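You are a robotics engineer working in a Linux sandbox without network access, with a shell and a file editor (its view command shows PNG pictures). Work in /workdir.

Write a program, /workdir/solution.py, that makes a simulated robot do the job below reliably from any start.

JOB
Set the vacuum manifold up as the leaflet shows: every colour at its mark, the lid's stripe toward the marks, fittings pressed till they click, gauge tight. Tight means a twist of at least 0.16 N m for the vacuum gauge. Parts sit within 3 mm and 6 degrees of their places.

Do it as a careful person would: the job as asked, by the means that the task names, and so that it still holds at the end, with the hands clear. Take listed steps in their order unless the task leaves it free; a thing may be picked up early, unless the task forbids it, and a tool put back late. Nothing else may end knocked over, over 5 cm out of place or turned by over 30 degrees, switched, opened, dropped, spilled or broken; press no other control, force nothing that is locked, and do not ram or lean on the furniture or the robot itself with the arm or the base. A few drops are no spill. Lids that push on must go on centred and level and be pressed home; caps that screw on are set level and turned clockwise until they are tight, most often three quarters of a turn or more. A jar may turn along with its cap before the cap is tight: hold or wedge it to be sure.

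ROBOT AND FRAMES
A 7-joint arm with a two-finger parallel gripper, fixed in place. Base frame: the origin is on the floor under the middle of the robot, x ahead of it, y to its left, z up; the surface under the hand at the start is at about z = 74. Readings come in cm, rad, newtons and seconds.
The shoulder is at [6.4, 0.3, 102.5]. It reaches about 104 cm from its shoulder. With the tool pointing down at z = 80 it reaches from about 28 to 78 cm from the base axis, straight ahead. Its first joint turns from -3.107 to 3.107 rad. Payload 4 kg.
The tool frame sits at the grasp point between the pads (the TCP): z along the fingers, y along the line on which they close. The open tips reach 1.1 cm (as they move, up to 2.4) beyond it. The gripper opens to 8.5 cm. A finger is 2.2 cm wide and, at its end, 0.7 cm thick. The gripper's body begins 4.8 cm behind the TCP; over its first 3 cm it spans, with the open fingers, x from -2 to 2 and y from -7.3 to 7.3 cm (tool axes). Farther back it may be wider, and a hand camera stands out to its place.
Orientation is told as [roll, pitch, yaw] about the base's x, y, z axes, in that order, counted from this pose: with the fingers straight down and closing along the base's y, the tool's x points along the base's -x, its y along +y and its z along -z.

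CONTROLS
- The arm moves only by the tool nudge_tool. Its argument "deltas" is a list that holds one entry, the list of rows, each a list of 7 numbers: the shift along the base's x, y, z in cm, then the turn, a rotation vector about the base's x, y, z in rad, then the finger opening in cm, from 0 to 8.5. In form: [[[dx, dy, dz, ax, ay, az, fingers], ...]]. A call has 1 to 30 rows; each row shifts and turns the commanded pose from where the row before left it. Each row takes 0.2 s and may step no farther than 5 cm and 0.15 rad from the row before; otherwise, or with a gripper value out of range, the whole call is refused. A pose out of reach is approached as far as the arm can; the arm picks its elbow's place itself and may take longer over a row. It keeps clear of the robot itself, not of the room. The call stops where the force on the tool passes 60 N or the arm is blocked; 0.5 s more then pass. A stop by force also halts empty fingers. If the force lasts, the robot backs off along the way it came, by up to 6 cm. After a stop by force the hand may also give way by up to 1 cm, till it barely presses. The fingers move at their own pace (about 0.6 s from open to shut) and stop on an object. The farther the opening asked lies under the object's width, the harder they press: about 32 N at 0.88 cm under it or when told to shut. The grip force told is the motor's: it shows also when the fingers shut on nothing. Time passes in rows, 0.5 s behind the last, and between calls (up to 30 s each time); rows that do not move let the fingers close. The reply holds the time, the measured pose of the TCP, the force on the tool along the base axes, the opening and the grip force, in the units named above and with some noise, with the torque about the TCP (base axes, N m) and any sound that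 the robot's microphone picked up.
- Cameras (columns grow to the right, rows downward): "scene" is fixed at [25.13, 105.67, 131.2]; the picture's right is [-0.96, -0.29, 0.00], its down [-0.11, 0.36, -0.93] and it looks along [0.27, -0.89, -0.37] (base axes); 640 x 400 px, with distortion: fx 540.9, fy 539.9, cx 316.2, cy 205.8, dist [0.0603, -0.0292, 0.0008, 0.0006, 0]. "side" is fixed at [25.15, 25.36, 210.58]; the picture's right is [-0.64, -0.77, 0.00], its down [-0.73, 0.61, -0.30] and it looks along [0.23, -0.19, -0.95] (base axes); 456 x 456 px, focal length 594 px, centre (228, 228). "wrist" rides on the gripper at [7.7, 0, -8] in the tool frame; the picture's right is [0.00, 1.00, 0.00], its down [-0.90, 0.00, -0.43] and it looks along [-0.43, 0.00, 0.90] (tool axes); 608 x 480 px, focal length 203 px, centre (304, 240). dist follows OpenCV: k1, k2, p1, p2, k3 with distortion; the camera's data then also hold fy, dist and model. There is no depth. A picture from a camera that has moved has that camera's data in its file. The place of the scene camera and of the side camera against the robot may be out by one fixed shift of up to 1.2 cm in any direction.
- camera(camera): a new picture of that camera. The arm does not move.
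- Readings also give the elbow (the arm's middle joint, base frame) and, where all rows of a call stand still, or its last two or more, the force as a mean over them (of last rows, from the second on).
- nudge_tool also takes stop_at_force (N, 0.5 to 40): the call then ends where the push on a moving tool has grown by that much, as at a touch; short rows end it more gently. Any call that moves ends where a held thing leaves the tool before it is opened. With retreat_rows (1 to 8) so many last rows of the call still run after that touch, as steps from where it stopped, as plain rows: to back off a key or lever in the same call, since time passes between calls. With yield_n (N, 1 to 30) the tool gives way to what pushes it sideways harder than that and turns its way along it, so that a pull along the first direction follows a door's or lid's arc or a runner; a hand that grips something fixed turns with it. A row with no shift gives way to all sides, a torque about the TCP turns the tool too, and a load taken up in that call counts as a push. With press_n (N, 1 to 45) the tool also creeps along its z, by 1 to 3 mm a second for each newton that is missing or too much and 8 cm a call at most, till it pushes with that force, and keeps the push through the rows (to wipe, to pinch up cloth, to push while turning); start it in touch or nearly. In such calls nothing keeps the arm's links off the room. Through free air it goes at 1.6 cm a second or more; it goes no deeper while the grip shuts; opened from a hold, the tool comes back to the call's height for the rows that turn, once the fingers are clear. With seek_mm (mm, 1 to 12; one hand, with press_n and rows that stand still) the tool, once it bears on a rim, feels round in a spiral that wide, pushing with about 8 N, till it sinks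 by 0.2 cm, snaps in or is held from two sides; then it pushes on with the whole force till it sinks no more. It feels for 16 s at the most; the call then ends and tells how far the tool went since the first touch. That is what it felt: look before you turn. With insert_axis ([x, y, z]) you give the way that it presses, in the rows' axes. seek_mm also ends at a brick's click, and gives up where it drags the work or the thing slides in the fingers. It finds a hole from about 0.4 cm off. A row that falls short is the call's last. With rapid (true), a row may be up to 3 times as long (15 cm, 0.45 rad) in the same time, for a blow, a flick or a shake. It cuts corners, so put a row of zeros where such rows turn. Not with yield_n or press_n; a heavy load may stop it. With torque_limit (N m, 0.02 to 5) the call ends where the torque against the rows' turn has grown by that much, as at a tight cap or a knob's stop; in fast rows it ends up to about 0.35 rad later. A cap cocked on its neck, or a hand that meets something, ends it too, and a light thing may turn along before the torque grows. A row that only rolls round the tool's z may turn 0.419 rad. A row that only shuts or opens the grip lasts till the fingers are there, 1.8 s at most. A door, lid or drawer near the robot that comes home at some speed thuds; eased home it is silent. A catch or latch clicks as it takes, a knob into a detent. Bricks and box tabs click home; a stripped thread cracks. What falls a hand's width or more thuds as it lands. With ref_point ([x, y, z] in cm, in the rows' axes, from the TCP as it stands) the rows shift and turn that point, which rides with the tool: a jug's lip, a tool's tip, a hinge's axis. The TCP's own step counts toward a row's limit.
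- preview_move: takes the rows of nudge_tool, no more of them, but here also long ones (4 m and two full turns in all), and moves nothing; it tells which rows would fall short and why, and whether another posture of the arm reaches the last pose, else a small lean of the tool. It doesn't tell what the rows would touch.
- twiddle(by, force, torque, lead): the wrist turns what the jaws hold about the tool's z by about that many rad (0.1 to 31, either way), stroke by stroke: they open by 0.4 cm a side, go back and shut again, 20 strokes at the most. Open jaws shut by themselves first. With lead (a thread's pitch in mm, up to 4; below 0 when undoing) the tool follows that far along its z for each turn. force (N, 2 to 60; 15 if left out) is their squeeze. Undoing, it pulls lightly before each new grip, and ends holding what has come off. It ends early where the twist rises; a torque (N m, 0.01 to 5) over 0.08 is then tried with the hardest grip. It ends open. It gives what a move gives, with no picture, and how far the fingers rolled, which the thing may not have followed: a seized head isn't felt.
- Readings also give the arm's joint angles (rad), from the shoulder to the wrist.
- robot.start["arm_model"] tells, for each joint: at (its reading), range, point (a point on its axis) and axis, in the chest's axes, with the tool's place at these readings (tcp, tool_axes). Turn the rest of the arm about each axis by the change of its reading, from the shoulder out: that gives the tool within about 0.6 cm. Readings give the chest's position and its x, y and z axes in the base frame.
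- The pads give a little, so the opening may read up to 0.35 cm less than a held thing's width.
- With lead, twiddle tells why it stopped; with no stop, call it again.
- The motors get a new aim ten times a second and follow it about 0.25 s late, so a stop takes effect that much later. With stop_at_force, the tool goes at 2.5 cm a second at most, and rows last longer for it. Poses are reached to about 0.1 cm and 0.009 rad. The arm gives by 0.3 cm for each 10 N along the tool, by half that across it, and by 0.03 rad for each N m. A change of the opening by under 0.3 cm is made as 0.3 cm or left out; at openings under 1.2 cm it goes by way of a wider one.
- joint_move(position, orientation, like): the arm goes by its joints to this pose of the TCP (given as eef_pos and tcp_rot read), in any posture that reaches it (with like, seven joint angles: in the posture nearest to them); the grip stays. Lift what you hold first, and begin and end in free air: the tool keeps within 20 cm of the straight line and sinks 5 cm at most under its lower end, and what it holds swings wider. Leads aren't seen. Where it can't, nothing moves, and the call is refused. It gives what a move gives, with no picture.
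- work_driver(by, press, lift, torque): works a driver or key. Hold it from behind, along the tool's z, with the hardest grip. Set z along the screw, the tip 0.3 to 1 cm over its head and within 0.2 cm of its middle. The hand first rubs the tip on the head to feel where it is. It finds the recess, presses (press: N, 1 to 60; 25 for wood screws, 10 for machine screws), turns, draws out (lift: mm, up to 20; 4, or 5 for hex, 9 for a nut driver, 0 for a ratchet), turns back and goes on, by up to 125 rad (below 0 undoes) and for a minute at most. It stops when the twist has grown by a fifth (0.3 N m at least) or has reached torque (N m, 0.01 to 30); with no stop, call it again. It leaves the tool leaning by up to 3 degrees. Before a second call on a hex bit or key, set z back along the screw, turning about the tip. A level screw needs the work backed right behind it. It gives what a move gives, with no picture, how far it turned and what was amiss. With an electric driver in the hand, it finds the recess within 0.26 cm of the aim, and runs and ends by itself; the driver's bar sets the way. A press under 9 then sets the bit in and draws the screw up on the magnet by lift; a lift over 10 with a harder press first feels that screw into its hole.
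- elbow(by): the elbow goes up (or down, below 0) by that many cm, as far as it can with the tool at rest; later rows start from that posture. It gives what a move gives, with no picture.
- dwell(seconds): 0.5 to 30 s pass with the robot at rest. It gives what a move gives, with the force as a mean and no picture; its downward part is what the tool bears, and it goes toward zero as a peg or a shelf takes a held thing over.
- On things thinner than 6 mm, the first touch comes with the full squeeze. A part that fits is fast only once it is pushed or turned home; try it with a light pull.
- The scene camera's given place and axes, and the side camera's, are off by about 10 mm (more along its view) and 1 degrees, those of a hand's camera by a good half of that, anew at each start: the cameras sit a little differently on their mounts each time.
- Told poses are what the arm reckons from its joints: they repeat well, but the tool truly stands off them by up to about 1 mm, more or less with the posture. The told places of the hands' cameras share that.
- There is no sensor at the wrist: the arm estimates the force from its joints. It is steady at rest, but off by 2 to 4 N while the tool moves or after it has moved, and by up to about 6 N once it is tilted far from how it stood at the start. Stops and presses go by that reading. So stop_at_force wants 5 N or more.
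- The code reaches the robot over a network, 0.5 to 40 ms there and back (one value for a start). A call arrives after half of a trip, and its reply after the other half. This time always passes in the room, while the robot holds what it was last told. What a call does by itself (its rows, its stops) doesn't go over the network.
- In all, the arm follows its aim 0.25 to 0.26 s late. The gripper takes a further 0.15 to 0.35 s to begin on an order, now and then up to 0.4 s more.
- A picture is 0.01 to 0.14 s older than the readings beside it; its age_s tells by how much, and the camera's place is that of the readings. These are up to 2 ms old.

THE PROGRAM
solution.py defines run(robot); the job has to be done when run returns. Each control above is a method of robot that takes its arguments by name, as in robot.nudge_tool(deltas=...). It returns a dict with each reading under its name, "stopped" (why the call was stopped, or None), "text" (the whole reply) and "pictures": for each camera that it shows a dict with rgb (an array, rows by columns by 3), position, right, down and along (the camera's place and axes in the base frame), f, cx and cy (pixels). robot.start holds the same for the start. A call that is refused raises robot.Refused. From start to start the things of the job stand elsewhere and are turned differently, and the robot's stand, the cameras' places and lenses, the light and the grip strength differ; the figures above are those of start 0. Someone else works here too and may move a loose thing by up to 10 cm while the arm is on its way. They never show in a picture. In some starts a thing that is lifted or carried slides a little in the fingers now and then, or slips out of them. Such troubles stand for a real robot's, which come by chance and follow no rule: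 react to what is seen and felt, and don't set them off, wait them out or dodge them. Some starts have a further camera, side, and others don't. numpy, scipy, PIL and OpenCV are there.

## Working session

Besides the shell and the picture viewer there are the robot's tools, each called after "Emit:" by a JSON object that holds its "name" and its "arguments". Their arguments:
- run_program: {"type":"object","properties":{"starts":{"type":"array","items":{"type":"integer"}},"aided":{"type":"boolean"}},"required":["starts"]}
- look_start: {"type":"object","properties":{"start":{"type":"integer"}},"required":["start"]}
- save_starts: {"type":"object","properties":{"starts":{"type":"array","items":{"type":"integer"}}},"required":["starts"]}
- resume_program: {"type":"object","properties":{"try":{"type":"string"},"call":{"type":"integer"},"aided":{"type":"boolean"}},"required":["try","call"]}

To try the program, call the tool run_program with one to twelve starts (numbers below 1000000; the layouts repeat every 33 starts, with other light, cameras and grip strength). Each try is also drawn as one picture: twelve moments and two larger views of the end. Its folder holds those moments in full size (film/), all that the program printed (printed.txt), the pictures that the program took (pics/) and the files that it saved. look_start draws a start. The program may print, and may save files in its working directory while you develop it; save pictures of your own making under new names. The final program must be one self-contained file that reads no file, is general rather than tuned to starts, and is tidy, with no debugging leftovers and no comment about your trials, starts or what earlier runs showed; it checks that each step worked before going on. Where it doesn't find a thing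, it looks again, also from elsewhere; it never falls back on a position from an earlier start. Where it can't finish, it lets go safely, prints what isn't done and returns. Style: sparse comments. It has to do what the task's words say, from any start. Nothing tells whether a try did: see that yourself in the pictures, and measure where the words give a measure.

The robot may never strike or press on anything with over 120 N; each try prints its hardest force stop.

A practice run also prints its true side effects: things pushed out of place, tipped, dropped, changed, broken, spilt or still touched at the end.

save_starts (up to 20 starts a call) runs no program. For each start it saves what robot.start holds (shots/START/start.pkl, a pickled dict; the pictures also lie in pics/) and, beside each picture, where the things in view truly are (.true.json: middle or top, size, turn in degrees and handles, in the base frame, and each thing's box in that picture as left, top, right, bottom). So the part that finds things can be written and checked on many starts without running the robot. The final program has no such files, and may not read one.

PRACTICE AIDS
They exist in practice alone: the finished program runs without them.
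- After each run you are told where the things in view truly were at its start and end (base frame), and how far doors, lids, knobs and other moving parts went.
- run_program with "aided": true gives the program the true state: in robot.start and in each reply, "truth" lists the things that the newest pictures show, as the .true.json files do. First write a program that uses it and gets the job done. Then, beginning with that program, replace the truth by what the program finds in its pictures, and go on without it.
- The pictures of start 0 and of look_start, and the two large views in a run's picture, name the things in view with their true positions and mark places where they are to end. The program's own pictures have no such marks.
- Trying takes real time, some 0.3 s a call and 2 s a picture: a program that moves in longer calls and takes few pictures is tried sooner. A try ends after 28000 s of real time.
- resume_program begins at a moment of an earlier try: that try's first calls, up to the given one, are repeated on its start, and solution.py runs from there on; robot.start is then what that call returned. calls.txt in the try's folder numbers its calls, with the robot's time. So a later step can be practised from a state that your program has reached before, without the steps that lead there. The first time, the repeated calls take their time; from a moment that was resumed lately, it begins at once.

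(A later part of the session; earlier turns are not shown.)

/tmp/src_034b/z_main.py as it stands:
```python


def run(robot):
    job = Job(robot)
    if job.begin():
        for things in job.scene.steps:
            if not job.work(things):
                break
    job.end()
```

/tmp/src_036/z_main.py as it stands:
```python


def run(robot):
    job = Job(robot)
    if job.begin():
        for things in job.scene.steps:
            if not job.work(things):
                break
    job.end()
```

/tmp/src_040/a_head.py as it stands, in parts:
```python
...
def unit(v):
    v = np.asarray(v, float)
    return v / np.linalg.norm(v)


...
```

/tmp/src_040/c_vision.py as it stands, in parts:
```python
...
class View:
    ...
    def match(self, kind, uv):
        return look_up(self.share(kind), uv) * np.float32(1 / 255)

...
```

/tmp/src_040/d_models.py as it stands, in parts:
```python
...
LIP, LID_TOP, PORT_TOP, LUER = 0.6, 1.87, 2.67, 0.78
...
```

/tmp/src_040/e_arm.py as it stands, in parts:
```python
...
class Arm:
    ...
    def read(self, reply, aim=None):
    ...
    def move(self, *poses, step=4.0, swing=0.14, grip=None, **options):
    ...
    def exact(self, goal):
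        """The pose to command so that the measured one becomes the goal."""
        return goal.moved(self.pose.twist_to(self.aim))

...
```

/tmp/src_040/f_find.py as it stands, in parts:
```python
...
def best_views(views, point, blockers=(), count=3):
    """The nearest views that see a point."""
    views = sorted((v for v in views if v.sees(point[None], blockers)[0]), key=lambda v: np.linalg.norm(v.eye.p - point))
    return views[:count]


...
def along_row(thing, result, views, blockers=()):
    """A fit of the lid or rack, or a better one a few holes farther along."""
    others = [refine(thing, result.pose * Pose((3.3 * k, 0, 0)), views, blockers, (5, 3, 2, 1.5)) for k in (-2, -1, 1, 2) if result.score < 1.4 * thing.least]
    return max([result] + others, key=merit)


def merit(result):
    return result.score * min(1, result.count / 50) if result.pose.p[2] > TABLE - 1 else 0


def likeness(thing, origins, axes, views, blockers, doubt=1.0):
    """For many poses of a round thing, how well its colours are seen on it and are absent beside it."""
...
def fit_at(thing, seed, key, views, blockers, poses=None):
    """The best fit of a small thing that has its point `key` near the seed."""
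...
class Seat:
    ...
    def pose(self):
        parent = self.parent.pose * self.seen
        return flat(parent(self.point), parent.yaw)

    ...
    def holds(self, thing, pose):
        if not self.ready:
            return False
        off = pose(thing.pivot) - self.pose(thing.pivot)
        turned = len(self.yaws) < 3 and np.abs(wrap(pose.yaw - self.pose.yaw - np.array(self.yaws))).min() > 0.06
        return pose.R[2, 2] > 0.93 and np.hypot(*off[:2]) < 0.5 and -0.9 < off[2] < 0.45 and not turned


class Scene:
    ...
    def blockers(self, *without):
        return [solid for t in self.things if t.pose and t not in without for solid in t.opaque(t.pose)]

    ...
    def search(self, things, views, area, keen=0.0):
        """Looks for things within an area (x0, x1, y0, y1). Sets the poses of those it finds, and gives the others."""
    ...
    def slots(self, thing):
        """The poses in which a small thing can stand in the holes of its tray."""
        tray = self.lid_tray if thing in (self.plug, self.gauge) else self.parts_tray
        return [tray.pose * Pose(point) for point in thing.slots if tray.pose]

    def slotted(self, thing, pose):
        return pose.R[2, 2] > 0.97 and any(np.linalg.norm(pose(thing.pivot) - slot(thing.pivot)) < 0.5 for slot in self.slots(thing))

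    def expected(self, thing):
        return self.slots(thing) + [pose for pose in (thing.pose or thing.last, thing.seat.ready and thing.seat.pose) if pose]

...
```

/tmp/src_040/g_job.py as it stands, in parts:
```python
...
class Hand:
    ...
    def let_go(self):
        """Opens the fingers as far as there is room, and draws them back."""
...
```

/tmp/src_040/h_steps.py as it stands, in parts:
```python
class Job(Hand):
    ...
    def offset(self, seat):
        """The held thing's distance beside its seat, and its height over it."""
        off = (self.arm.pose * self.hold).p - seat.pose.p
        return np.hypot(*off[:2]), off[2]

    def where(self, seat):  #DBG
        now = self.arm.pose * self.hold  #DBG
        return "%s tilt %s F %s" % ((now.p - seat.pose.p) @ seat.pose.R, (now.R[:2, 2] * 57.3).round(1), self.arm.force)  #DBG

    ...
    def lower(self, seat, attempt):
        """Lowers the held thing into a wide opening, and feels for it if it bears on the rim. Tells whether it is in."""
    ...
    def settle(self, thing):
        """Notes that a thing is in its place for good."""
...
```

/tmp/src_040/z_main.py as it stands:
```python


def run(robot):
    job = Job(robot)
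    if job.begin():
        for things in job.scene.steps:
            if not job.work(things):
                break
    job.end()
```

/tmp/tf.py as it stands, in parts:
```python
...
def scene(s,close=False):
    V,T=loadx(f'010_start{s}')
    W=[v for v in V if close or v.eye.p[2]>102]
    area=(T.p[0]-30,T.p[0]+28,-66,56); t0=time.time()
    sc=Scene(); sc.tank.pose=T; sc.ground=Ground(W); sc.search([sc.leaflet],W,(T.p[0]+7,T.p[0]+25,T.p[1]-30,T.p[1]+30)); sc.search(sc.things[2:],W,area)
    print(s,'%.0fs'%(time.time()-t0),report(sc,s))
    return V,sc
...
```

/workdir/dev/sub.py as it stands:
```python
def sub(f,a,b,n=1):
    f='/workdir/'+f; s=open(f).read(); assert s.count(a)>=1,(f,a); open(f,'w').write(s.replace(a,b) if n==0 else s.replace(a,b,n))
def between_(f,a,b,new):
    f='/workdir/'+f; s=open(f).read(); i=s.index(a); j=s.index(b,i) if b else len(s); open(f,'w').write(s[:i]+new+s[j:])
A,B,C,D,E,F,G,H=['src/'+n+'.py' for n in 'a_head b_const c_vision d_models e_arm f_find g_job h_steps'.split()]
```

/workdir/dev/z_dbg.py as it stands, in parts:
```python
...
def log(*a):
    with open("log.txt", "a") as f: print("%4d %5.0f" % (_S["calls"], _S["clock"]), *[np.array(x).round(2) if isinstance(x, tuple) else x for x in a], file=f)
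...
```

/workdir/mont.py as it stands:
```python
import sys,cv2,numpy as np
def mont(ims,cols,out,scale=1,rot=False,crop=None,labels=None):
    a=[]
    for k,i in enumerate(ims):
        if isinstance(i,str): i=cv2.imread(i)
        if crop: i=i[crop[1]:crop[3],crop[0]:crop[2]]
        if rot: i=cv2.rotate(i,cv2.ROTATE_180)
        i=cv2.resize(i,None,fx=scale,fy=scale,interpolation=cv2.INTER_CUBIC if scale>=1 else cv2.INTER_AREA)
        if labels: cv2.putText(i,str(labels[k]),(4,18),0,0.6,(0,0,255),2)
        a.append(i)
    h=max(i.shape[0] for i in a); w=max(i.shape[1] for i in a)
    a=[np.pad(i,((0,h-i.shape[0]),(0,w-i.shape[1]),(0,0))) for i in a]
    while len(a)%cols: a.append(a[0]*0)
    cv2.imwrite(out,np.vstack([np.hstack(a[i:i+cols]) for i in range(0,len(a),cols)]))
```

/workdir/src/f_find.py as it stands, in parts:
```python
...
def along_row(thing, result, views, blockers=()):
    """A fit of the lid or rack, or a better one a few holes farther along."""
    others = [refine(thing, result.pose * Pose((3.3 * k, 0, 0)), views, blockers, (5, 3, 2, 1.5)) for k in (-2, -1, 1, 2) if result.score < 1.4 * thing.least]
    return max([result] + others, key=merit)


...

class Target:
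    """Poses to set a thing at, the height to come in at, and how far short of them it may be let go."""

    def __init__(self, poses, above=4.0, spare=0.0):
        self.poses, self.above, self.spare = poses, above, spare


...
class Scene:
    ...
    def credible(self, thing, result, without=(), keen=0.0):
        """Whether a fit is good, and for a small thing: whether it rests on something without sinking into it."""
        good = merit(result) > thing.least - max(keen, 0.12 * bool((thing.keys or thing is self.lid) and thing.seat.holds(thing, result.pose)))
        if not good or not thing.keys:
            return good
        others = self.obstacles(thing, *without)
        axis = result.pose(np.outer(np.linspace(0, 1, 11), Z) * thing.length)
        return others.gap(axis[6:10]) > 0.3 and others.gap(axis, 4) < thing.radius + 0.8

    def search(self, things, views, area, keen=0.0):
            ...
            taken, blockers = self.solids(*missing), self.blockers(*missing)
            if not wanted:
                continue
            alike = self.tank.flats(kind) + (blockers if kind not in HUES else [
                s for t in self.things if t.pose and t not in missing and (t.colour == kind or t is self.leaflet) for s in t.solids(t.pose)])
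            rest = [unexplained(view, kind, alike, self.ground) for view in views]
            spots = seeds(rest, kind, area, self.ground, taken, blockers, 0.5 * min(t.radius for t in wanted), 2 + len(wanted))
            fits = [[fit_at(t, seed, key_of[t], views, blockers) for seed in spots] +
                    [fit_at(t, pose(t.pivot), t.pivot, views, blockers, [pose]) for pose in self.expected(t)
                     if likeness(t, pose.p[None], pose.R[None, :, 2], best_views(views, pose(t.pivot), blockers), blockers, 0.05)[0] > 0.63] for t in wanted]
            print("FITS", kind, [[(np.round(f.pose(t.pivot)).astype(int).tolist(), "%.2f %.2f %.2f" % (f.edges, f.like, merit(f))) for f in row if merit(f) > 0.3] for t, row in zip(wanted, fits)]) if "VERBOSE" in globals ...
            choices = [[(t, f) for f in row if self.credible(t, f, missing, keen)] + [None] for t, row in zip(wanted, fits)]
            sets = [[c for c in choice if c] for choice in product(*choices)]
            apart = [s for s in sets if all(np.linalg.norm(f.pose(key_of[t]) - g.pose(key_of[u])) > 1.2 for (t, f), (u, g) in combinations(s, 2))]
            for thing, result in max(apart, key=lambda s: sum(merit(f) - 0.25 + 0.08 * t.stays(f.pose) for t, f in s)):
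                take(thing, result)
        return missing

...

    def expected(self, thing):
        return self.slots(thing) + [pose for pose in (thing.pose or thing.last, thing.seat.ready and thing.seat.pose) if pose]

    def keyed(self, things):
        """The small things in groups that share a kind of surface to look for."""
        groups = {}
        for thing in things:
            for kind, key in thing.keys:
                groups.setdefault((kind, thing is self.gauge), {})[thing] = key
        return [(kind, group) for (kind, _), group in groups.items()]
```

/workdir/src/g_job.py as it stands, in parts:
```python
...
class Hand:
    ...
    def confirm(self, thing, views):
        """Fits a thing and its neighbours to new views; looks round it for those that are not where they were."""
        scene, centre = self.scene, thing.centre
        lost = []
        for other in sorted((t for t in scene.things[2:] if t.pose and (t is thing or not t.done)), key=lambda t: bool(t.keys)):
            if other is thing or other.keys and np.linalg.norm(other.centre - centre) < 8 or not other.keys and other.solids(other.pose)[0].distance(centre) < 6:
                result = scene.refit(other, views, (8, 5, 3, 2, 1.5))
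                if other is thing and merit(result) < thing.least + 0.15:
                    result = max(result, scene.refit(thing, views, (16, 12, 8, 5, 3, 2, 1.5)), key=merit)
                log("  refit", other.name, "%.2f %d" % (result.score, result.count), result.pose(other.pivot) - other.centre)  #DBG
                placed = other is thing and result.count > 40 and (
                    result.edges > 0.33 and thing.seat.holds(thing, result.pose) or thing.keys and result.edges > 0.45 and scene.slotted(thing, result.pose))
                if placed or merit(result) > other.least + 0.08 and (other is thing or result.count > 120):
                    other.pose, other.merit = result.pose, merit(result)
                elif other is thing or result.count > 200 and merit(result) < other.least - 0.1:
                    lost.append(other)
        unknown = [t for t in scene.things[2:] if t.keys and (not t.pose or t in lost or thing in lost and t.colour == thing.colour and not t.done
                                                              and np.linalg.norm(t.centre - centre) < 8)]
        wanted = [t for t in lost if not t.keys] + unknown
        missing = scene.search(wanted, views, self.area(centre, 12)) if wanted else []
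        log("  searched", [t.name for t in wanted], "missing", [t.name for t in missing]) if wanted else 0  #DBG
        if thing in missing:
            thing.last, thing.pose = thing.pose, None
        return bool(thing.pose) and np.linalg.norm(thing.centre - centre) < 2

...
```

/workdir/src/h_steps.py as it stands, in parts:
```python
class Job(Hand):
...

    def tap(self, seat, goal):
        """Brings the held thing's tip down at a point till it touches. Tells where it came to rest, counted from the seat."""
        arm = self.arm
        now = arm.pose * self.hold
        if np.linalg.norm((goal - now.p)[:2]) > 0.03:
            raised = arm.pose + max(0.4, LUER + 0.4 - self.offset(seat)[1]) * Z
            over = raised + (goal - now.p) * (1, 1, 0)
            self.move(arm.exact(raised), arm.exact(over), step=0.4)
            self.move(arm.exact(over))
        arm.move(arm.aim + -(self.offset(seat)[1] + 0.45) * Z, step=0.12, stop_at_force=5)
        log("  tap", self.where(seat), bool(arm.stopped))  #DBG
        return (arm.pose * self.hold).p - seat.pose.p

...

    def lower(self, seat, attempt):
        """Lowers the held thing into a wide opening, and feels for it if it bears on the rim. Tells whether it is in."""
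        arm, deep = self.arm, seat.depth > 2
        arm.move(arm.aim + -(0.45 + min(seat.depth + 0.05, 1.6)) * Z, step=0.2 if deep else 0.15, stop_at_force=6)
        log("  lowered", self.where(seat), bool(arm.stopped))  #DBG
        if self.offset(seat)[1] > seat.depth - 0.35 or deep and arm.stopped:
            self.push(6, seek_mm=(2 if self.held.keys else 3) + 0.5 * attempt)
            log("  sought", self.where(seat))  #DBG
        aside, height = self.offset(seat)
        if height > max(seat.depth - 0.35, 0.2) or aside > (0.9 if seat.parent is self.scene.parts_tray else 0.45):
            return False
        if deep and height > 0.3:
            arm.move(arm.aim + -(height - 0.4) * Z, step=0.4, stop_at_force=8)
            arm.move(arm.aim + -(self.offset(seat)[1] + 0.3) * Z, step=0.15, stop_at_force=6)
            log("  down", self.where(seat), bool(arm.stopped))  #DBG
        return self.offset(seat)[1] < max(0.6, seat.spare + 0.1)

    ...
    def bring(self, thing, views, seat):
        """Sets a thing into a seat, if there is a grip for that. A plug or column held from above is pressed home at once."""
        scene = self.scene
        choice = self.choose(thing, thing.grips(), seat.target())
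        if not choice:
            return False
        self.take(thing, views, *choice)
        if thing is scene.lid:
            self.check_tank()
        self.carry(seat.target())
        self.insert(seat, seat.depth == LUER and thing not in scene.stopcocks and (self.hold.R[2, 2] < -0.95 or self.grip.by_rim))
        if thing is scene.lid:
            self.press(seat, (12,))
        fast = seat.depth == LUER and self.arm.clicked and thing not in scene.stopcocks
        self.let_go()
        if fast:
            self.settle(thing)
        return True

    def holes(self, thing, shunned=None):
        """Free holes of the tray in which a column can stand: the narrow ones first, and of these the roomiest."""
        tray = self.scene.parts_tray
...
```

```bash
cd /workdir/dev; cat > tp.py <<'E'
import glob,re,numpy as np,sys,collections
seqs=[]
for f in sorted(sum([glob.glob(f'/workdir/runs/{p}*_start*/log.txt') for p in sys.argv[1:]],[])):
    cur=None;name=''
    for l in open(f):
        m=re.match(r'\s*\d+\s+\d+ (\w[\w ]*) trouble',l)
        if m: name=m.group(1)
        if ' over [' in l: cur=[]; seqs.append((f.split('/')[3],name,cur))
        m=re.search(r' tap \[(.*?)\]',l)
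        if m: cur.append([float(x) for x in m.group(1).split()])
for kind in ('stopcock','plug','column'):
    n=[len(s) for _,nm,s in seqs if s and kind in nm]; print(kind,len(n),sorted(collections.Counter(n).items()))
for r,nm,s in seqs:
    if len(s)>=7 and len(s)<22 or any(0.3<t[2]<0.5 for t in s) and len(s)<22: print(r,nm,' '.join('(%.2f %.2f %.2f)'%tuple(t) for t in s))
E
python3 tp.py 036 040
```

```text
stopcock 66 [(1, 20), (2, 4), (3, 21), (4, 6), (5, 2), (6, 3), (7, 3), (11, 1), (14, 1), (16, 1), (20, 2), (22, 2)]
plug 18 [(1, 3), (2, 1), (3, 1), (4, 1), (5, 2), (7, 1), (10, 1), (11, 1), (18, 1), (22, 6)]
column 64 [(1, 22), (2, 14), (3, 19), (4, 6), (5, 1), (8, 1), (18, 1)]
036_start46 yellow stopcock (0.03 0.06 0.74) (0.09 -0.10 0.74) (-0.02 -0.05 0.75) (-0.06 0.15 0.10) (-0.05 0.50 0.77) (-0.00 0.14 0.76) (-0.07 0.17 0.09)
036_start52 plug (0.04 -0.02 0.78) (-0.14 -0.07 0.82) (0.02 0.11 0.75) (-0.03 -0.23 0.78) (0.01 0.14 0.16) (0.13 0.34 0.79) (0.00 0.17 0.15)
036_start59 green stopcock (-0.01 0.04 0.77) (0.01 -0.09 0.77) (0.09 0.13 0.75) (-0.08 -0.13 0.77) (-0.05 0.17 0.77) (0.11 -0.06 0.79) (-0.17 -0.03 0.78) (0.02 -0.24 0.75) (0.10 0.36 0.77) (0.16 0.10 0.77) (-0.19 0.13 0.76) (0.03 0.34 0.11) (0.13 0.64 0.78) (-0.01 0.30 0.11)
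036_start66 yellow stopcock (-0.02 0.01 0.87) (0.07 -0.05 0.88) (-0.06 0.20 0.88) (-0.17 0.02 0.90) (0.14 -0.11 0.88) (0.09 0.06 0.89) (-0.08 -0.18 0.21)
036_start66 plug (-0.04 0.06 0.83) (0.01 0.01 0.81) (0.02 -0.05 0.84) (0.09 -0.16 0.84) (-0.06 0.25 0.84) (0.01 -0.16 0.85) (0.14 0.11 0.85) (-0.17 -0.04 0.84) (-0.15 0.19 0.82) (0.18 -0.04 0.15)
036_start66 purple stopcock (0.01 0.06 0.88) (-0.03 -0.04 0.86) (0.07 -0.15 0.87) (-0.09 0.16 0.86) (0.13 0.04 0.85) (-0.15 0.04 0.86) (-0.08 -0.18 0.87) (0.02 0.21 0.87) (0.21 -0.14 0.85) (-0.03 -0.34 0.84) (0.10 -0.24 0.88) (-0.18 0.17 0.86) (-0.13 -0.09 0.87) (0.14 0.18 0.86) (0.13 -0.02 0.86) (-0.15 0.30 0.86) (-0.21 -0.07 0.88) (0.32 0.01 0.18) (0.65 -0.01 0.83) (0.31 -0.01 0.17)
036_start66 red column (-0.02 -0.02 0.31) (-0.05 0.17 0.97) (-0.03 -0.02 0.30)
036_start66 yellow column (0.04 0.02 0.98) (-0.13 -0.03 0.31) (-0.29 -0.15 0.97) (-0.14 -0.08 0.32)
036_start66 blue column (0.00 0.04 0.38) (0.05 -0.13 1.04) (-0.03 0.03 0.38)
036_start89 plug (0.00 0.01 0.66) (0.02 -0.10 0.65) (-0.04 0.15 0.64) (0.10 0.12 0.64) (-0.16 0.00 0.52) (-0.06 -0.15 0.65) (0.15 0.02 0.66) (0.13 -0.20 0.68) (0.06 0.34 0.68) (0.00 -0.30 0.66) (-0.14 0.27 0.65) (-0.23 -0.23 0.66) (-0.17 0.14 0.62) (0.05 0.16 0.66) (0.21 -0.14 0.66) (0.23 0.21 0.67) (-0.22 -0.07 0.66) (-0.06 0.02 -0.00)
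036_start89 red stopcock (0.06 0.01 0.72) (0.02 -0.10 0.72) (0.05 0.06 0.71) (-0.08 0.10 0.72) (-0.14 -0.08 0.70) (0.04 0.18 0.72) (-0.02 -0.25 0.74) (0.17 -0.13 0.72) (-0.09 0.32 0.71) (0.18 0.16 0.71) (-0.21 0.08 0.73) (-0.16 -0.28 -0.05) (-0.28 -0.54 -0.05) (0.18 0.28 0.70) (0.13 0.32 0.71) (0.06 0.39 0.09)
040_start67 red column (0.14 0.01 0.82) (-0.06 -0.04 0.77) (0.02 0.15 0.82) (0.15 -0.14 0.81) (0.04 -0.13 0.81) (-0.08 0.13 0.80) (-0.02 -0.24 0.81) (-0.08 0.29 0.80) (0.13 0.01 0.79) (-0.28 0.10 0.81) (-0.05 -0.11 0.82) (-0.29 -0.06 0.80) (0.10 0.23 0.81) (-0.10 0.04 0.82) (0.13 -0.24 0.81) (-0.22 -0.22 0.82) (-0.25 0.23 0.80) (0.02 0.00 0.14)
040_start72 yellow stopcock (-0.02 0.06 0.77) (0.02 -0.09 0.80) (-0.12 0.19 0.14) (-0.26 0.49 0.77) (-0.14 0.12 0.76) (-0.01 0.35 0.79) (-0.12 0.21 0.13)
040_start72 green stopcock (0.04 0.08 0.86) (0.02 -0.03 0.87) (-0.09 0.20 0.87) (0.07 -0.20 0.87) (-0.15 0.09 0.86) (-0.18 -0.03 0.85) (0.25 -0.07 0.86) (-0.10 -0.10 0.87) (0.19 -0.10 0.87) (0.07 0.30 0.86) (0.11 0.13 0.20)
040_start72 blue column (-0.01 -0.05 0.77) (0.04 0.12 0.72) (-0.10 0.05 0.78) (0.17 -0.07 0.79) (0.06 -0.21 0.79) (-0.17 0.22 0.77) (-0.17 -0.18 0.77) (0.13 0.03 0.12)
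040_start74 yellow stopcock (-0.06 -0.01 0.85) (0.06 0.14 0.86) (0.06 -0.04 0.86) (-0.12 -0.19 0.84) (0.19 0.02 0.86) (-0.18 -0.06 0.85) (-0.11 0.06 0.86) (0.27 0.16 0.87) (-0.03 -0.14 0.86) (0.16 -0.11 0.87) (-0.12 0.14 0.85) (0.04 0.24 0.87) (-0.28 -0.20 0.37) (-0.22 -0.13 0.81) (0.23 0.28 0.88) (0.47 0.07 0.12) (-0.25 -0.29 0.87) (-0.24 -0.12 0.24) (-0.57 -0.13 0.85) (-0.24 -0.15 0.21)
040_start76 plug (-0.04 -0.08 0.71) (0.07 0.05 0.69) (-0.05 0.10 0.69) (0.20 -0.17 0.73) (0.01 -0.22 0.71) (0.12 -0.06 0.70) (-0.15 0.05 0.68) (-0.04 0.17 0.67) (-0.07 0.15 0.07) (-0.18 0.41 0.70) (-0.07 0.19 0.06)
```

```bash
cd /workdir/dev; cat > sim_probe.py <<'E'
import numpy as np, cv2, sys
def ramp(x,lo,hi): return np.clip((x-lo)/(hi-lo),0,1)
def lattice(*axes): return np.stack(np.meshgrid(*axes, indexing="ij"), -1)
rng=np.random.default_rng(1)
def world(sig):
    hole=rng.normal(size=2)*sig*(1.2,0.8); cap=rng.uniform(0.06,0.11); drift=np.zeros(2)
    def tap(goal):
        at=goal+rng.normal(size=2)*0.04; drift[:]+=rng.normal(size=2)*0.008
        d=np.linalg.norm(at+rng.normal(size=2)*0.025+drift-hole)
        if d<cap: return np.r_[at+(hole-drift-at)*0.5,0.1],True
        return np.r_[at,0.1 if d>0.67 else 0.78],False
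    return tap
def old(tap,N=22):
    spots=lattice(*[np.arange(-0.88,0.89,0.04)]*2); expected=(4+(spots[...,0]/0.14)**2+(spots[...,1]/0.09)**2)**-3
    lk=lambda c: spots[np.unravel_index(cv2.GaussianBlur(c,(0,0),1.5).argmax(),c.shape)]
    chance=expected; goal=np.zeros(2); testing=False
    for n in range(N):
        t,ok=tap(goal); d=np.linalg.norm(spots-t[:2],axis=2); sunk=t[2]<0.3
        i,o=ramp(d,0.15,0.06),ramp(d,0.58,0.78); chance=chance*(0.02+(i+o if sunk else 1-i-o))
        odds=sunk*(chance*i).sum()/(chance*o).sum()
        if odds>30: return n+1,ok
        testing=odds>1 and not testing
        v=t[:2]-lk(chance*o); goal=t[:2]+0.3*v/np.linalg.norm(v) if testing else lk(chance)
    return 99,True
def H(p): return -p*np.log2(p)-(1-p)*np.log2(1-p)
def new(tap,lam,N=22,a=0.14,b=0.04,lim=50):
    spots=lattice(*[np.arange(-1.2,1.21,0.04)]*2); chance=(4+(spots[...,0]/0.15)**2+(spots[...,1]/0.1)**2)**-3
    def shares(p):
        d=np.linalg.norm(spots-p,axis=2); return 0.95*ramp(d,a,b),0.95*ramp(d,0.58,0.76)
    hit,fall=shares(0); k=0.02+hit+fall
    def spread(c,kern): return cv2.filter2D(c,-1,kern-kern[0,0],borderType=cv2.BORDER_CONSTANT)+kern[0,0]
    goal=np.zeros(2)
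    for n in range(N):
        t,ok=tap(goal); sunk=t[2]<0.3; i,o=shares(t[:2])
        chance=chance*(0.01+i+o if sunk else 0.99-i-o); chance/=chance.sum()
        if sunk and (chance*i).sum()>lim*(chance*o).sum(): return n+1,ok
        gain=H(spread(chance,k))-spread(chance,H(k))+lam*spread(chance,hit)
        goal=spots[np.unravel_index(gain.argmax(),gain.shape)]
    return 99,True
for sig in (0.08,0.15,0.3):
    for name,f in [('old',old)]+[('new %.1f'%l,lambda t,l=l:new(t,l)) for l in (0.5,1,2,4,8)]:
        r=np.array([f(world(sig)) for _ in range(600)])
        print(sig,name,'mean %.1f p90 %d fail %.3f wrong %.3f'%(np.minimum(r[:,0],22).mean(),np.percentile(r[:,0],90),(r[:,0]>50).mean(),1-r[:,1].mean()))
E
time python3 sim_probe.py
```

```text
0.08 old mean 6.4 p90 29 fail 0.100 wrong 0.000
0.08 new 0.5 mean 6.9 p90 12 fail 0.010 wrong 0.000
0.08 new 1.0 mean 7.7 p90 14 fail 0.032 wrong 0.000
0.08 new 2.0 mean 9.7 p90 21 fail 0.083 wrong 0.000
0.08 new 4.0 mean 11.6 p90 99 fail 0.145 wrong 0.000
0.08 new 8.0 mean 11.2 p90 99 fail 0.130 wrong 0.000
0.15 old mean 10.1 p90 99 fail 0.173 wrong 0.000
0.15 new 0.5 mean 7.9 p90 13 fail 0.018 wrong 0.000
0.15 new 1.0 mean 8.6 p90 15 fail 0.032 wrong 0.000
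0.15 new 2.0 mean 11.0 p90 99 fail 0.118 wrong 0.000
0.15 new 4.0 mean 13.9 p90 99 fail 0.243 wrong 0.000
0.15 new 8.0 mean 15.7 p90 99 fail 0.405 wrong 0.000
0.3 old mean 13.2 p90 99 fail 0.245 wrong 0.118
0.3 new 0.5 mean 11.6 p90 19 fail 0.037 wrong 0.007
0.3 new 1.0 mean 12.3 p90 99 fail 0.107 wrong 0.023
0.3 new 2.0 mean 14.8 p90 99 fail 0.250 wrong 0.027
0.3 new 4.0 mean 18.2 p90 99 fail 0.573 wrong 0.020
0.3 new 8.0 mean 19.0 p90 99 fail 0.660 wrong 0.022
real	4m7.617s
user	4m5.900s
sys	0m1.546s
```

```bash
cd /workdir/dev; nproc; python3 - <<'E'
s=open('sim_probe.py').read()
s=s.replace("gain=H(spread(chance,k))-spread(chance,H(k))+lam*spread(chance,hit)","h,f=spread(chance,hit),spread(chance,fall); gain=H(0.02+h+f)-spread(chance,H(k))+lam*h*(h>lim*f)")
s=s[:s.index('for sig in')]+'''
from multiprocessing import Pool
def one(a):
    global rng; rng=np.random.default_rng(5); cv2.setNumThreads(1)
    sig,kw=a
    r=np.array([new(world(sig),**kw) if kw else old(world(sig)) for _ in range(300)])
    return '%s %s mean %.1f p90 %d fail %.3f wrong %.3f'%(sig,kw,np.minimum(r[:,0],22).mean(),np.percentile(r[:,0],90),(r[:,0]>50).mean(),1-r[:,1].mean())
for x in Pool(4).map(one,[(sig,kw) for sig in (0.08,0.15,0.3) for kw in eval(sys.argv[1])]): print(x)
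'''
open('sim_probe.py','w').write(s)
E
time python3 sim_probe.py "[dict(lam=l) for l in (0,0.5,1,2,4)]+[dict(lam=1,lim=25),dict(lam=1,a=0.16,b=0.02)]"
```

```text
2
0.08 {'lam': 0} mean 7.1 p90 11 fail 0.003 wrong 0.000
0.08 {'lam': 0.5} mean 6.8 p90 12 fail 0.023 wrong 0.000
0.08 {'lam': 1} mean 6.9 p90 12 fail 0.020 wrong 0.000
0.08 {'lam': 2} mean 6.2 p90 11 fail 0.030 wrong 0.000
0.08 {'lam': 4} mean 6.4 p90 11 fail 0.040 wrong 0.000
0.08 {'lam': 1, 'lim': 25} mean 5.6 p90 10 fail 0.010 wrong 0.000
0.08 {'lam': 1, 'a': 0.16, 'b': 0.02} mean 6.2 p90 10 fail 0.013 wrong 0.000
0.15 {'lam': 0} mean 8.4 p90 14 fail 0.023 wrong 0.000
0.15 {'lam': 0.5} mean 8.1 p90 14 fail 0.033 wrong 0.000
0.15 {'lam': 1} mean 7.8 p90 14 fail 0.040 wrong 0.000
0.15 {'lam': 2} mean 8.2 p90 15 fail 0.040 wrong 0.000
0.15 {'lam': 4} mean 8.5 p90 17 fail 0.047 wrong 0.000
0.15 {'lam': 1, 'lim': 25} mean 7.3 p90 12 fail 0.007 wrong 0.000
0.15 {'lam': 1, 'a': 0.16, 'b': 0.02} mean 7.9 p90 14 fail 0.007 wrong 0.000
0.3 {'lam': 0} mean 10.9 p90 16 fail 0.020 wrong 0.003
0.3 {'lam': 0.5} mean 10.8 p90 18 fail 0.040 wrong 0.017
0.3 {'lam': 1} mean 11.3 p90 20 fail 0.060 wrong 0.010
0.3 {'lam': 2} mean 12.8 p90 99 fail 0.143 wrong 0.020
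0.3 {'lam': 4} mean 13.7 p90 99 fail 0.160 wrong 0.027
0.3 {'lam': 1, 'lim': 25} mean 11.3 p90 20 fail 0.063 wrong 0.020
0.3 {'lam': 1, 'a': 0.16, 'b': 0.02} mean 11.3 p90 19 fail 0.050 wrong 0.017
real	0m59.402s
user	1m56.593s
sys	0m0.333s
```

```bash
cd /workdir/dev; python3 - <<'E'
s=open('sim_probe.py').read()
s=s.replace("lam*h*(h>lim*f)","h*(lam if n<G and not ever else 0.2)").replace("lim=50):","lim=40,G=6):\n    ever=False").replace("i,o=shares(t[:2])","i,o=shares(t[:2]); ever|=sunk").replace("a=0.14,b=0.04","a=0.16,b=0.03")
open('sim_probe.py','w').write(s)
E
time python3 sim_probe.py "[None]+[dict(lam=20,G=g) for g in (0,2,4,6)]+[dict(lam=20,G=4,lim=25)]"
```

```text
0.08 None mean 7.0 p90 99 fail 0.110 wrong 0.000
0.08 {'lam': 20, 'G': 0} mean 7.0 p90 12 fail 0.007 wrong 0.000
0.08 {'lam': 20, 'G': 2} mean 8.3 p90 13 fail 0.023 wrong 0.000
0.08 {'lam': 20, 'G': 4} mean 8.4 p90 14 fail 0.030 wrong 0.000
0.08 {'lam': 20, 'G': 6} mean 8.6 p90 16 fail 0.033 wrong 0.000
0.08 {'lam': 20, 'G': 4, 'lim': 25} mean 7.1 p90 12 fail 0.013 wrong 0.000
0.15 None mean 9.9 p90 99 fail 0.137 wrong 0.007
0.15 {'lam': 20, 'G': 0} mean 7.9 p90 13 fail 0.023 wrong 0.000
0.15 {'lam': 20, 'G': 2} mean 9.0 p90 13 fail 0.003 wrong 0.000
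0.15 {'lam': 20, 'G': 4} mean 9.9 p90 16 fail 0.017 wrong 0.000
0.15 {'lam': 20, 'G': 6} mean 10.6 p90 17 fail 0.027 wrong 0.000
0.15 {'lam': 20, 'G': 4, 'lim': 25} mean 9.8 p90 17 fail 0.010 wrong 0.000
0.3 None mean 13.4 p90 99 fail 0.253 wrong 0.090
0.3 {'lam': 20, 'G': 0} mean 10.6 p90 16 fail 0.023 wrong 0.000
0.3 {'lam': 20, 'G': 2} mean 11.8 p90 17 fail 0.023 wrong 0.003
0.3 {'lam': 20, 'G': 4} mean 11.9 p90 17 fail 0.017 wrong 0.017
0.3 {'lam': 20, 'G': 6} mean 13.1 p90 20 fail 0.053 wrong 0.017
0.3 {'lam': 20, 'G': 4, 'lim': 25} mean 12.1 p90 18 fail 0.030 wrong 0.027
real	0m49.383s
user	1m30.982s
sys	0m0.153s
```

```bash
cd /workdir/dev; python3 - <<'E'
s=open('sim_probe.py').read()
i=s.index('def new('); j=s.index('from multiprocessing')
s=s[:i]+'''def new(tap,N=22,a=0.16,b=0.03,lim=30,G=4,good=0.25):
    spots=lattice(*[np.arange(-1.2,1.21,0.04)]*2); chance=(4+(spots[...,0]/0.14)**2+(spots[...,1]/0.09)**2)**-3
    def shares(p):
        d=np.linalg.norm(spots-p,axis=2); return 0.95*ramp(d,a,b),0.95*ramp(d,0.58,0.76)
    hit,fall=shares(0); k=0.02+hit+fall
    def spread(c,kern): return cv2.filter2D(c,-1,kern-kern[0,0],borderType=cv2.BORDER_CONSTANT)+kern[0,0]
    best=lambda m: spots[np.unravel_index(m.argmax(),m.shape)]
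    goal=np.zeros(2); testing=False
    for n in range(N):
        t,ok=tap(goal); sunk=t[2]<0.3; i,o=shares(t[:2])
        chance=chance*(0.01+i+o if sunk else 0.99-i-o); chance/=chance.sum()
        odds=sunk*(chance*i).sum()/(chance*o).sum()
        if odds>lim: return n+1,ok
        testing=odds>1 and not testing
        h=spread(chance,hit)
        if testing: v=t[:2]-best(spread(chance*o,hit)); goal=t[:2]+0.3*v/np.linalg.norm(v)
        else: goal=best(h if n<G or h.max()>good else H(spread(chance,k))-spread(chance,H(k)))
    return 99,True
'''+s[j:]
open('sim_probe.py','w').write(s)
E
time python3 sim_probe.py "[dict(G=g,good=q) for g in (2,4) for q in (0.2,0.3,0.4)]+[dict(G=4,good=0.3,N=30)]"
```

```text
0.08 {'G': 2, 'good': 0.2} mean 5.9 p90 12 fail 0.020 wrong 0.000
0.08 {'G': 2, 'good': 0.3} mean 5.7 p90 10 fail 0.007 wrong 0.000
0.08 {'G': 2, 'good': 0.4} mean 6.0 p90 11 fail 0.010 wrong 0.000
0.08 {'G': 4, 'good': 0.2} mean 5.9 p90 12 fail 0.010 wrong 0.000
0.08 {'G': 4, 'good': 0.3} mean 6.0 p90 12 fail 0.010 wrong 0.000
0.08 {'G': 4, 'good': 0.4} mean 6.5 p90 13 fail 0.017 wrong 0.000
0.08 {'G': 4, 'good': 0.3, 'N': 30} mean 5.9 p90 12 fail 0.000 wrong 0.000
0.15 {'G': 2, 'good': 0.2} mean 8.5 p90 16 fail 0.043 wrong 0.000
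0.15 {'G': 2, 'good': 0.3} mean 7.9 p90 13 fail 0.013 wrong 0.000
0.15 {'G': 2, 'good': 0.4} mean 8.1 p90 14 fail 0.017 wrong 0.000
0.15 {'G': 4, 'good': 0.2} mean 9.1 p90 16 fail 0.037 wrong 0.000
0.15 {'G': 4, 'good': 0.3} mean 8.6 p90 15 fail 0.017 wrong 0.000
0.15 {'G': 4, 'good': 0.4} mean 8.8 p90 15 fail 0.013 wrong 0.000
0.15 {'G': 4, 'good': 0.3, 'N': 30} mean 8.4 p90 14 fail 0.003 wrong 0.000
0.3 {'G': 2, 'good': 0.2} mean 11.8 p90 21 fail 0.070 wrong 0.037
0.3 {'G': 2, 'good': 0.3} mean 10.6 p90 17 fail 0.017 wrong 0.060
0.3 {'G': 2, 'good': 0.4} mean 10.2 p90 16 fail 0.023 wrong 0.070
0.3 {'G': 4, 'good': 0.2} mean 12.1 p90 20 fail 0.070 wrong 0.057
0.3 {'G': 4, 'good': 0.3} mean 12.0 p90 20 fail 0.067 wrong 0.043
0.3 {'G': 4, 'good': 0.4} mean 11.5 p90 18 fail 0.027 wrong 0.053
0.3 {'G': 4, 'good': 0.3, 'N': 30} mean 11.6 p90 19 fail 0.010 wrong 0.030
real	0m36.012s
user	1m10.461s
sys	0m0.263s
```

```bash
cd /workdir/dev; python3 - <<'E'
from sub import *
between_(H,'    def tap(self','    def lower(self','''    def tap(self, seat, over):
        """Brings the held thing straight down from a tool pose till it touches. Tells where its tip came to rest, counted from the seat."""
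        arm = self.arm
        if np.linalg.norm(over.p - arm.pose.p) > 0.12:
            self.move(arm.exact(arm.pose + max(0.3, over.p[2] - arm.pose.p[2]) * Z), arm.exact(over), step=0.4)
            self.move(arm.exact(over))
        arm.move(arm.aim + -(self.offset(seat)[1] + 0.45) * Z, step=0.12, stop_at_force=5)
        log("  tap", self.where(seat), bool(arm.stopped))  #DBG
        return (arm.pose * self.hold).p - seat.pose.p

    def probe(self, seat):
        """Taps round the expected place of a narrow hole till the held thing's tip drops in. Tells whether it has."""
        start = self.arm.pose
        port, tip = Port(unit((start(self.lens.mount.p) - seat.pose.p) * (1, 1, 0))), (start * self.hold).p - seat.pose.p
        goal = tip
        for _ in range(30):
            goal = port.next_tap(self.tap(seat, start + (goal - tip) * (1, 1, 0)))
            if goal is None:
                return True
        return False

''')
sub(F,'class Target:','''class Port:
    """Where a narrow hole in a round boss may lie, judged by taps that bear on its rim, sink into it or slide off its outer edge."""

    spots = lattice(*[np.linspace(-1.2, 1.2, 61)] * 2, [0])[:, :, 0]

    def __init__(self, sight):
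        self.expected = (4 + (self.spots @ sight / 0.14) ** 2 + (self.spots @ np.cross(Z, sight) / 0.09) ** 2) ** -3
        self.touches, self.testing = [], False

    def sinks(self, point):
        """For each place of the hole, the chances that a tap at the point sinks into it, and beside its boss."""
        distance = np.linalg.norm((self.spots - point)[..., :2], axis=2)
        return 0.95 * ramp(distance, 0.16, 0.03), 0.95 * ramp(distance, 0.58, 0.76)

    def next_tap(self, touch):
        """The best point for the next tap, or None if this touch is in the hole."""
        def spread(chance, kernel):
            return cv2.filter2D(chance, -1, kernel - kernel[0, 0], borderType=cv2.BORDER_CONSTANT) + kernel[0, 0]

        def entropy(p):
            return -p * np.log(p) - (1 - p) * np.log(1 - p)

        def best(value):
            return self.spots.reshape(-1, 3)[value.argmax()]

        self.touches.append(touch)
        rim, chance = np.median([t[2] for t in self.touches if t[2] > LUER - 0.22] or [LUER - 0.15]), self.expected
        for touch in self.touches:
            (inside, outside), sunk = self.sinks(touch), touch[2] < rim - 0.33
            chance = chance * (0.01 + inside + outside if sunk else 0.99 - inside - outside)
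            chance /= chance.sum()
        odds = sunk * (touch[2] > -0.33) * (chance * inside).sum() / (chance * outside).sum()
        if odds > 30:
            return None
        hit, fall = self.sinks(0)
        self.testing = odds > 1 and not self.testing
        if self.testing:
            return touch + 0.3 * unit((touch - best(spread(chance * outside, hit))) * (1, 1, 0))
        if len(self.touches) < 5 or spread(chance, hit).max() > 0.3:
            return best(spread(chance, hit))
        return best(entropy(spread(chance, 0.02 + hit + fall)) - spread(chance, entropy(0.02 + hit + fall)))


class Target:''')
# rack / lid along the row
sub(F,' for k in (-2, -1, 1, 2) if result.score < 1.4 * thing.least]',' for k in (-2, -1, 1, 2)]')
sub(G,'''                log("  refit", other.name,''','''                if other is thing and not thing.keys:
                    result = along_row(thing, result, views, scene.blockers(thing))
                log("  refit", other.name,''')
# slots
sub(F,'''                    [fit_at(t, pose(t.pivot), t.pivot, views, blockers, [pose]) for pose in self.expected(t)
                     if likeness(t, pose.p[None], pose.R[None, :, 2], best_views(views, pose(t.pivot), blockers), blockers, 0.05)[0] > 0.63] for t in wanted]''',
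'''                    [fit_at(t, pose(t.pivot), t.pivot, views, blockers, [pose]) for pose in self.expected(t, views, blockers)] for t in wanted]''')
between_(F,'    def expected(self','    def keyed','''    def expected(self, thing, views, blockers):
        """Those of a small thing's usual places at which the views show something like it."""
        poses = self.slots(thing) + [pose for pose in (thing.pose or thing.last, thing.seat.ready and thing.seat.pose) if pose]
        scores = [likeness(thing, pose.p[None], pose.R[None, :, 2], best_views(views, pose(thing.pivot), blockers), blockers, 0.05)[0] for pose in poses]
        return [pose for pose, score in zip(poses, scores) if score > 0.63 or score > 0.48 and score >= sorted(scores)[-2:][0]]

''')
sub(F,'''        good = merit(result) > thing.least - max(keen, 0.12 * bool((thing.keys or thing is self.lid) and thing.seat.holds(thing, result.pose)))
''','''        placed = (thing.keys or thing is self.lid) and thing.seat.holds(thing, result.pose) or thing in self.columns and self.slotted(thing, result.pose)
        good = merit(result) > thing.least - max(keen, 0.12 * bool(placed))
''')
sub(H,'''        self.let_go()
        if fast:
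            self.settle(thing)
        return True
''','''        self.let_go()
        if seat.spare:
            thing.pose += (seat.pose.p[2] - thing.pose.p[2]) * Z
        if fast:
            self.settle(thing)
        return True
''')
E
cat > sim2.py <<'E'
from lib import *
exec(open('sim_probe.py').read().split('def old')[0].split('rng=')[1].join(['rng=','']))
for sig in (0.08,0.15,0.3):
    R=[]
    for _ in range(200):
        tap=world(sig); p=Port(X); g=np.zeros(3); res=(99,True)
        for n in range(30):
            t,ok=tap(g[:2]); g=p.next_tap(t)
            if g is None: res=(n+1,ok); break
        R.append(res)
    r=np.array(R); print(sig,'mean %.1f p90 %d fail %.3f wrong %.3f'%(np.minimum(r[:,0],30).mean(),np.percentile(r[:,0],90),(r[:,0]>50).mean(),1-r[:,1].mean()))
E
python3 sim2.py; cat reg.sh
```

```text
0.08 mean 6.4 p90 12 fail 0.000 wrong 0.000
0.15 mean 8.2 p90 14 fail 0.010 wrong 0.000
0.3 mean 11.4 p90 18 fail 0.015 wrong 0.050
#!/bin/bash
(python3 sv.py 026_start{4,5,7,9} > /tmp/r1.txt 2>&1) & 
python3 tf.py c 0 2 12 15 22 25 28 31 > /tmp/r2.txt 2>&1; wait; cat /tmp/r1.txt /tmp/r2.txt | cut -c1-200
```

```bash
cd /workdir; ls; wc -l src/*.py; cat dev/mk.sh dev/final.sh dev/sub.py; ls runs | tail -20
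```

```text
__pycache__
dev
lg.sh
mont.py
pics
pr.sh
runs
shots
sm.sh
solution.py
src
start0
tr.py
v
vp.py
    88 src/a_head.py
   110 src/b_const.py
   272 src/c_vision.py
   380 src/d_models.py
   196 src/e_arm.py
   482 src/f_find.py
   448 src/g_job.py
   532 src/h_steps.py
     9 src/z_main.py
  2517 total
#!/bin/bash
# mk.sh UPTO [resume state]
cd /workdir/dev; R=None; [ -n "$2" ] && R="'$(ls /workdir/runs/$2*/state_$3.pkl)'"
(cat ../src/[a-y]_*.py; echo "UPTO=$1; RESUME=$R"; cat z_dbg.py ${RUN:-z_run.py}) > /workdir/solution.py; python3 -m py_compile /workdir/solution.py
#!/bin/bash
cd /workdir; cat src/[a-y]_*.py src/z_main.py | grep -v '#DBG' | python3 -c "
import sys,re
s=sys.stdin.read()
s=re.sub(r'\n\n+(\n    def )',r'\n\1',s); s=re.sub(r'\n{4,}','\n\n\n',s)
open('${1:-solution.py}','w').write(s.rstrip('\n')+'\n')"
python3 -m py_compile ${1:-solution.py}; wc ${1:-solution.py}
def sub(f,a,b,n=1):
    f='/workdir/'+f; s=open(f).read(); assert s.count(a)>=1,(f,a); open(f,'w').write(s.replace(a,b) if n==0 else s.replace(a,b,n))
def between_(f,a,b,new):
    f='/workdir/'+f; s=open(f).read(); i=s.index(a); j=s.index(b,i) if b else len(s); open(f,'w').write(s[:i]+new+s[j:])
A,B,C,D,E,F,G,H=['src/'+n+'.py' for n in 'a_head b_const c_vision d_models e_arm f_find g_job h_steps'.split()]
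035_start55
035_start56
035_start58
036_start46
036_start52
036_start59
036_start61
036_start66
036_start70
036_start89
037_start52
038_start52
039_start52
040_start103
040_start67
040_start69
040_start72
040_start74
040_start76
040_start77
```

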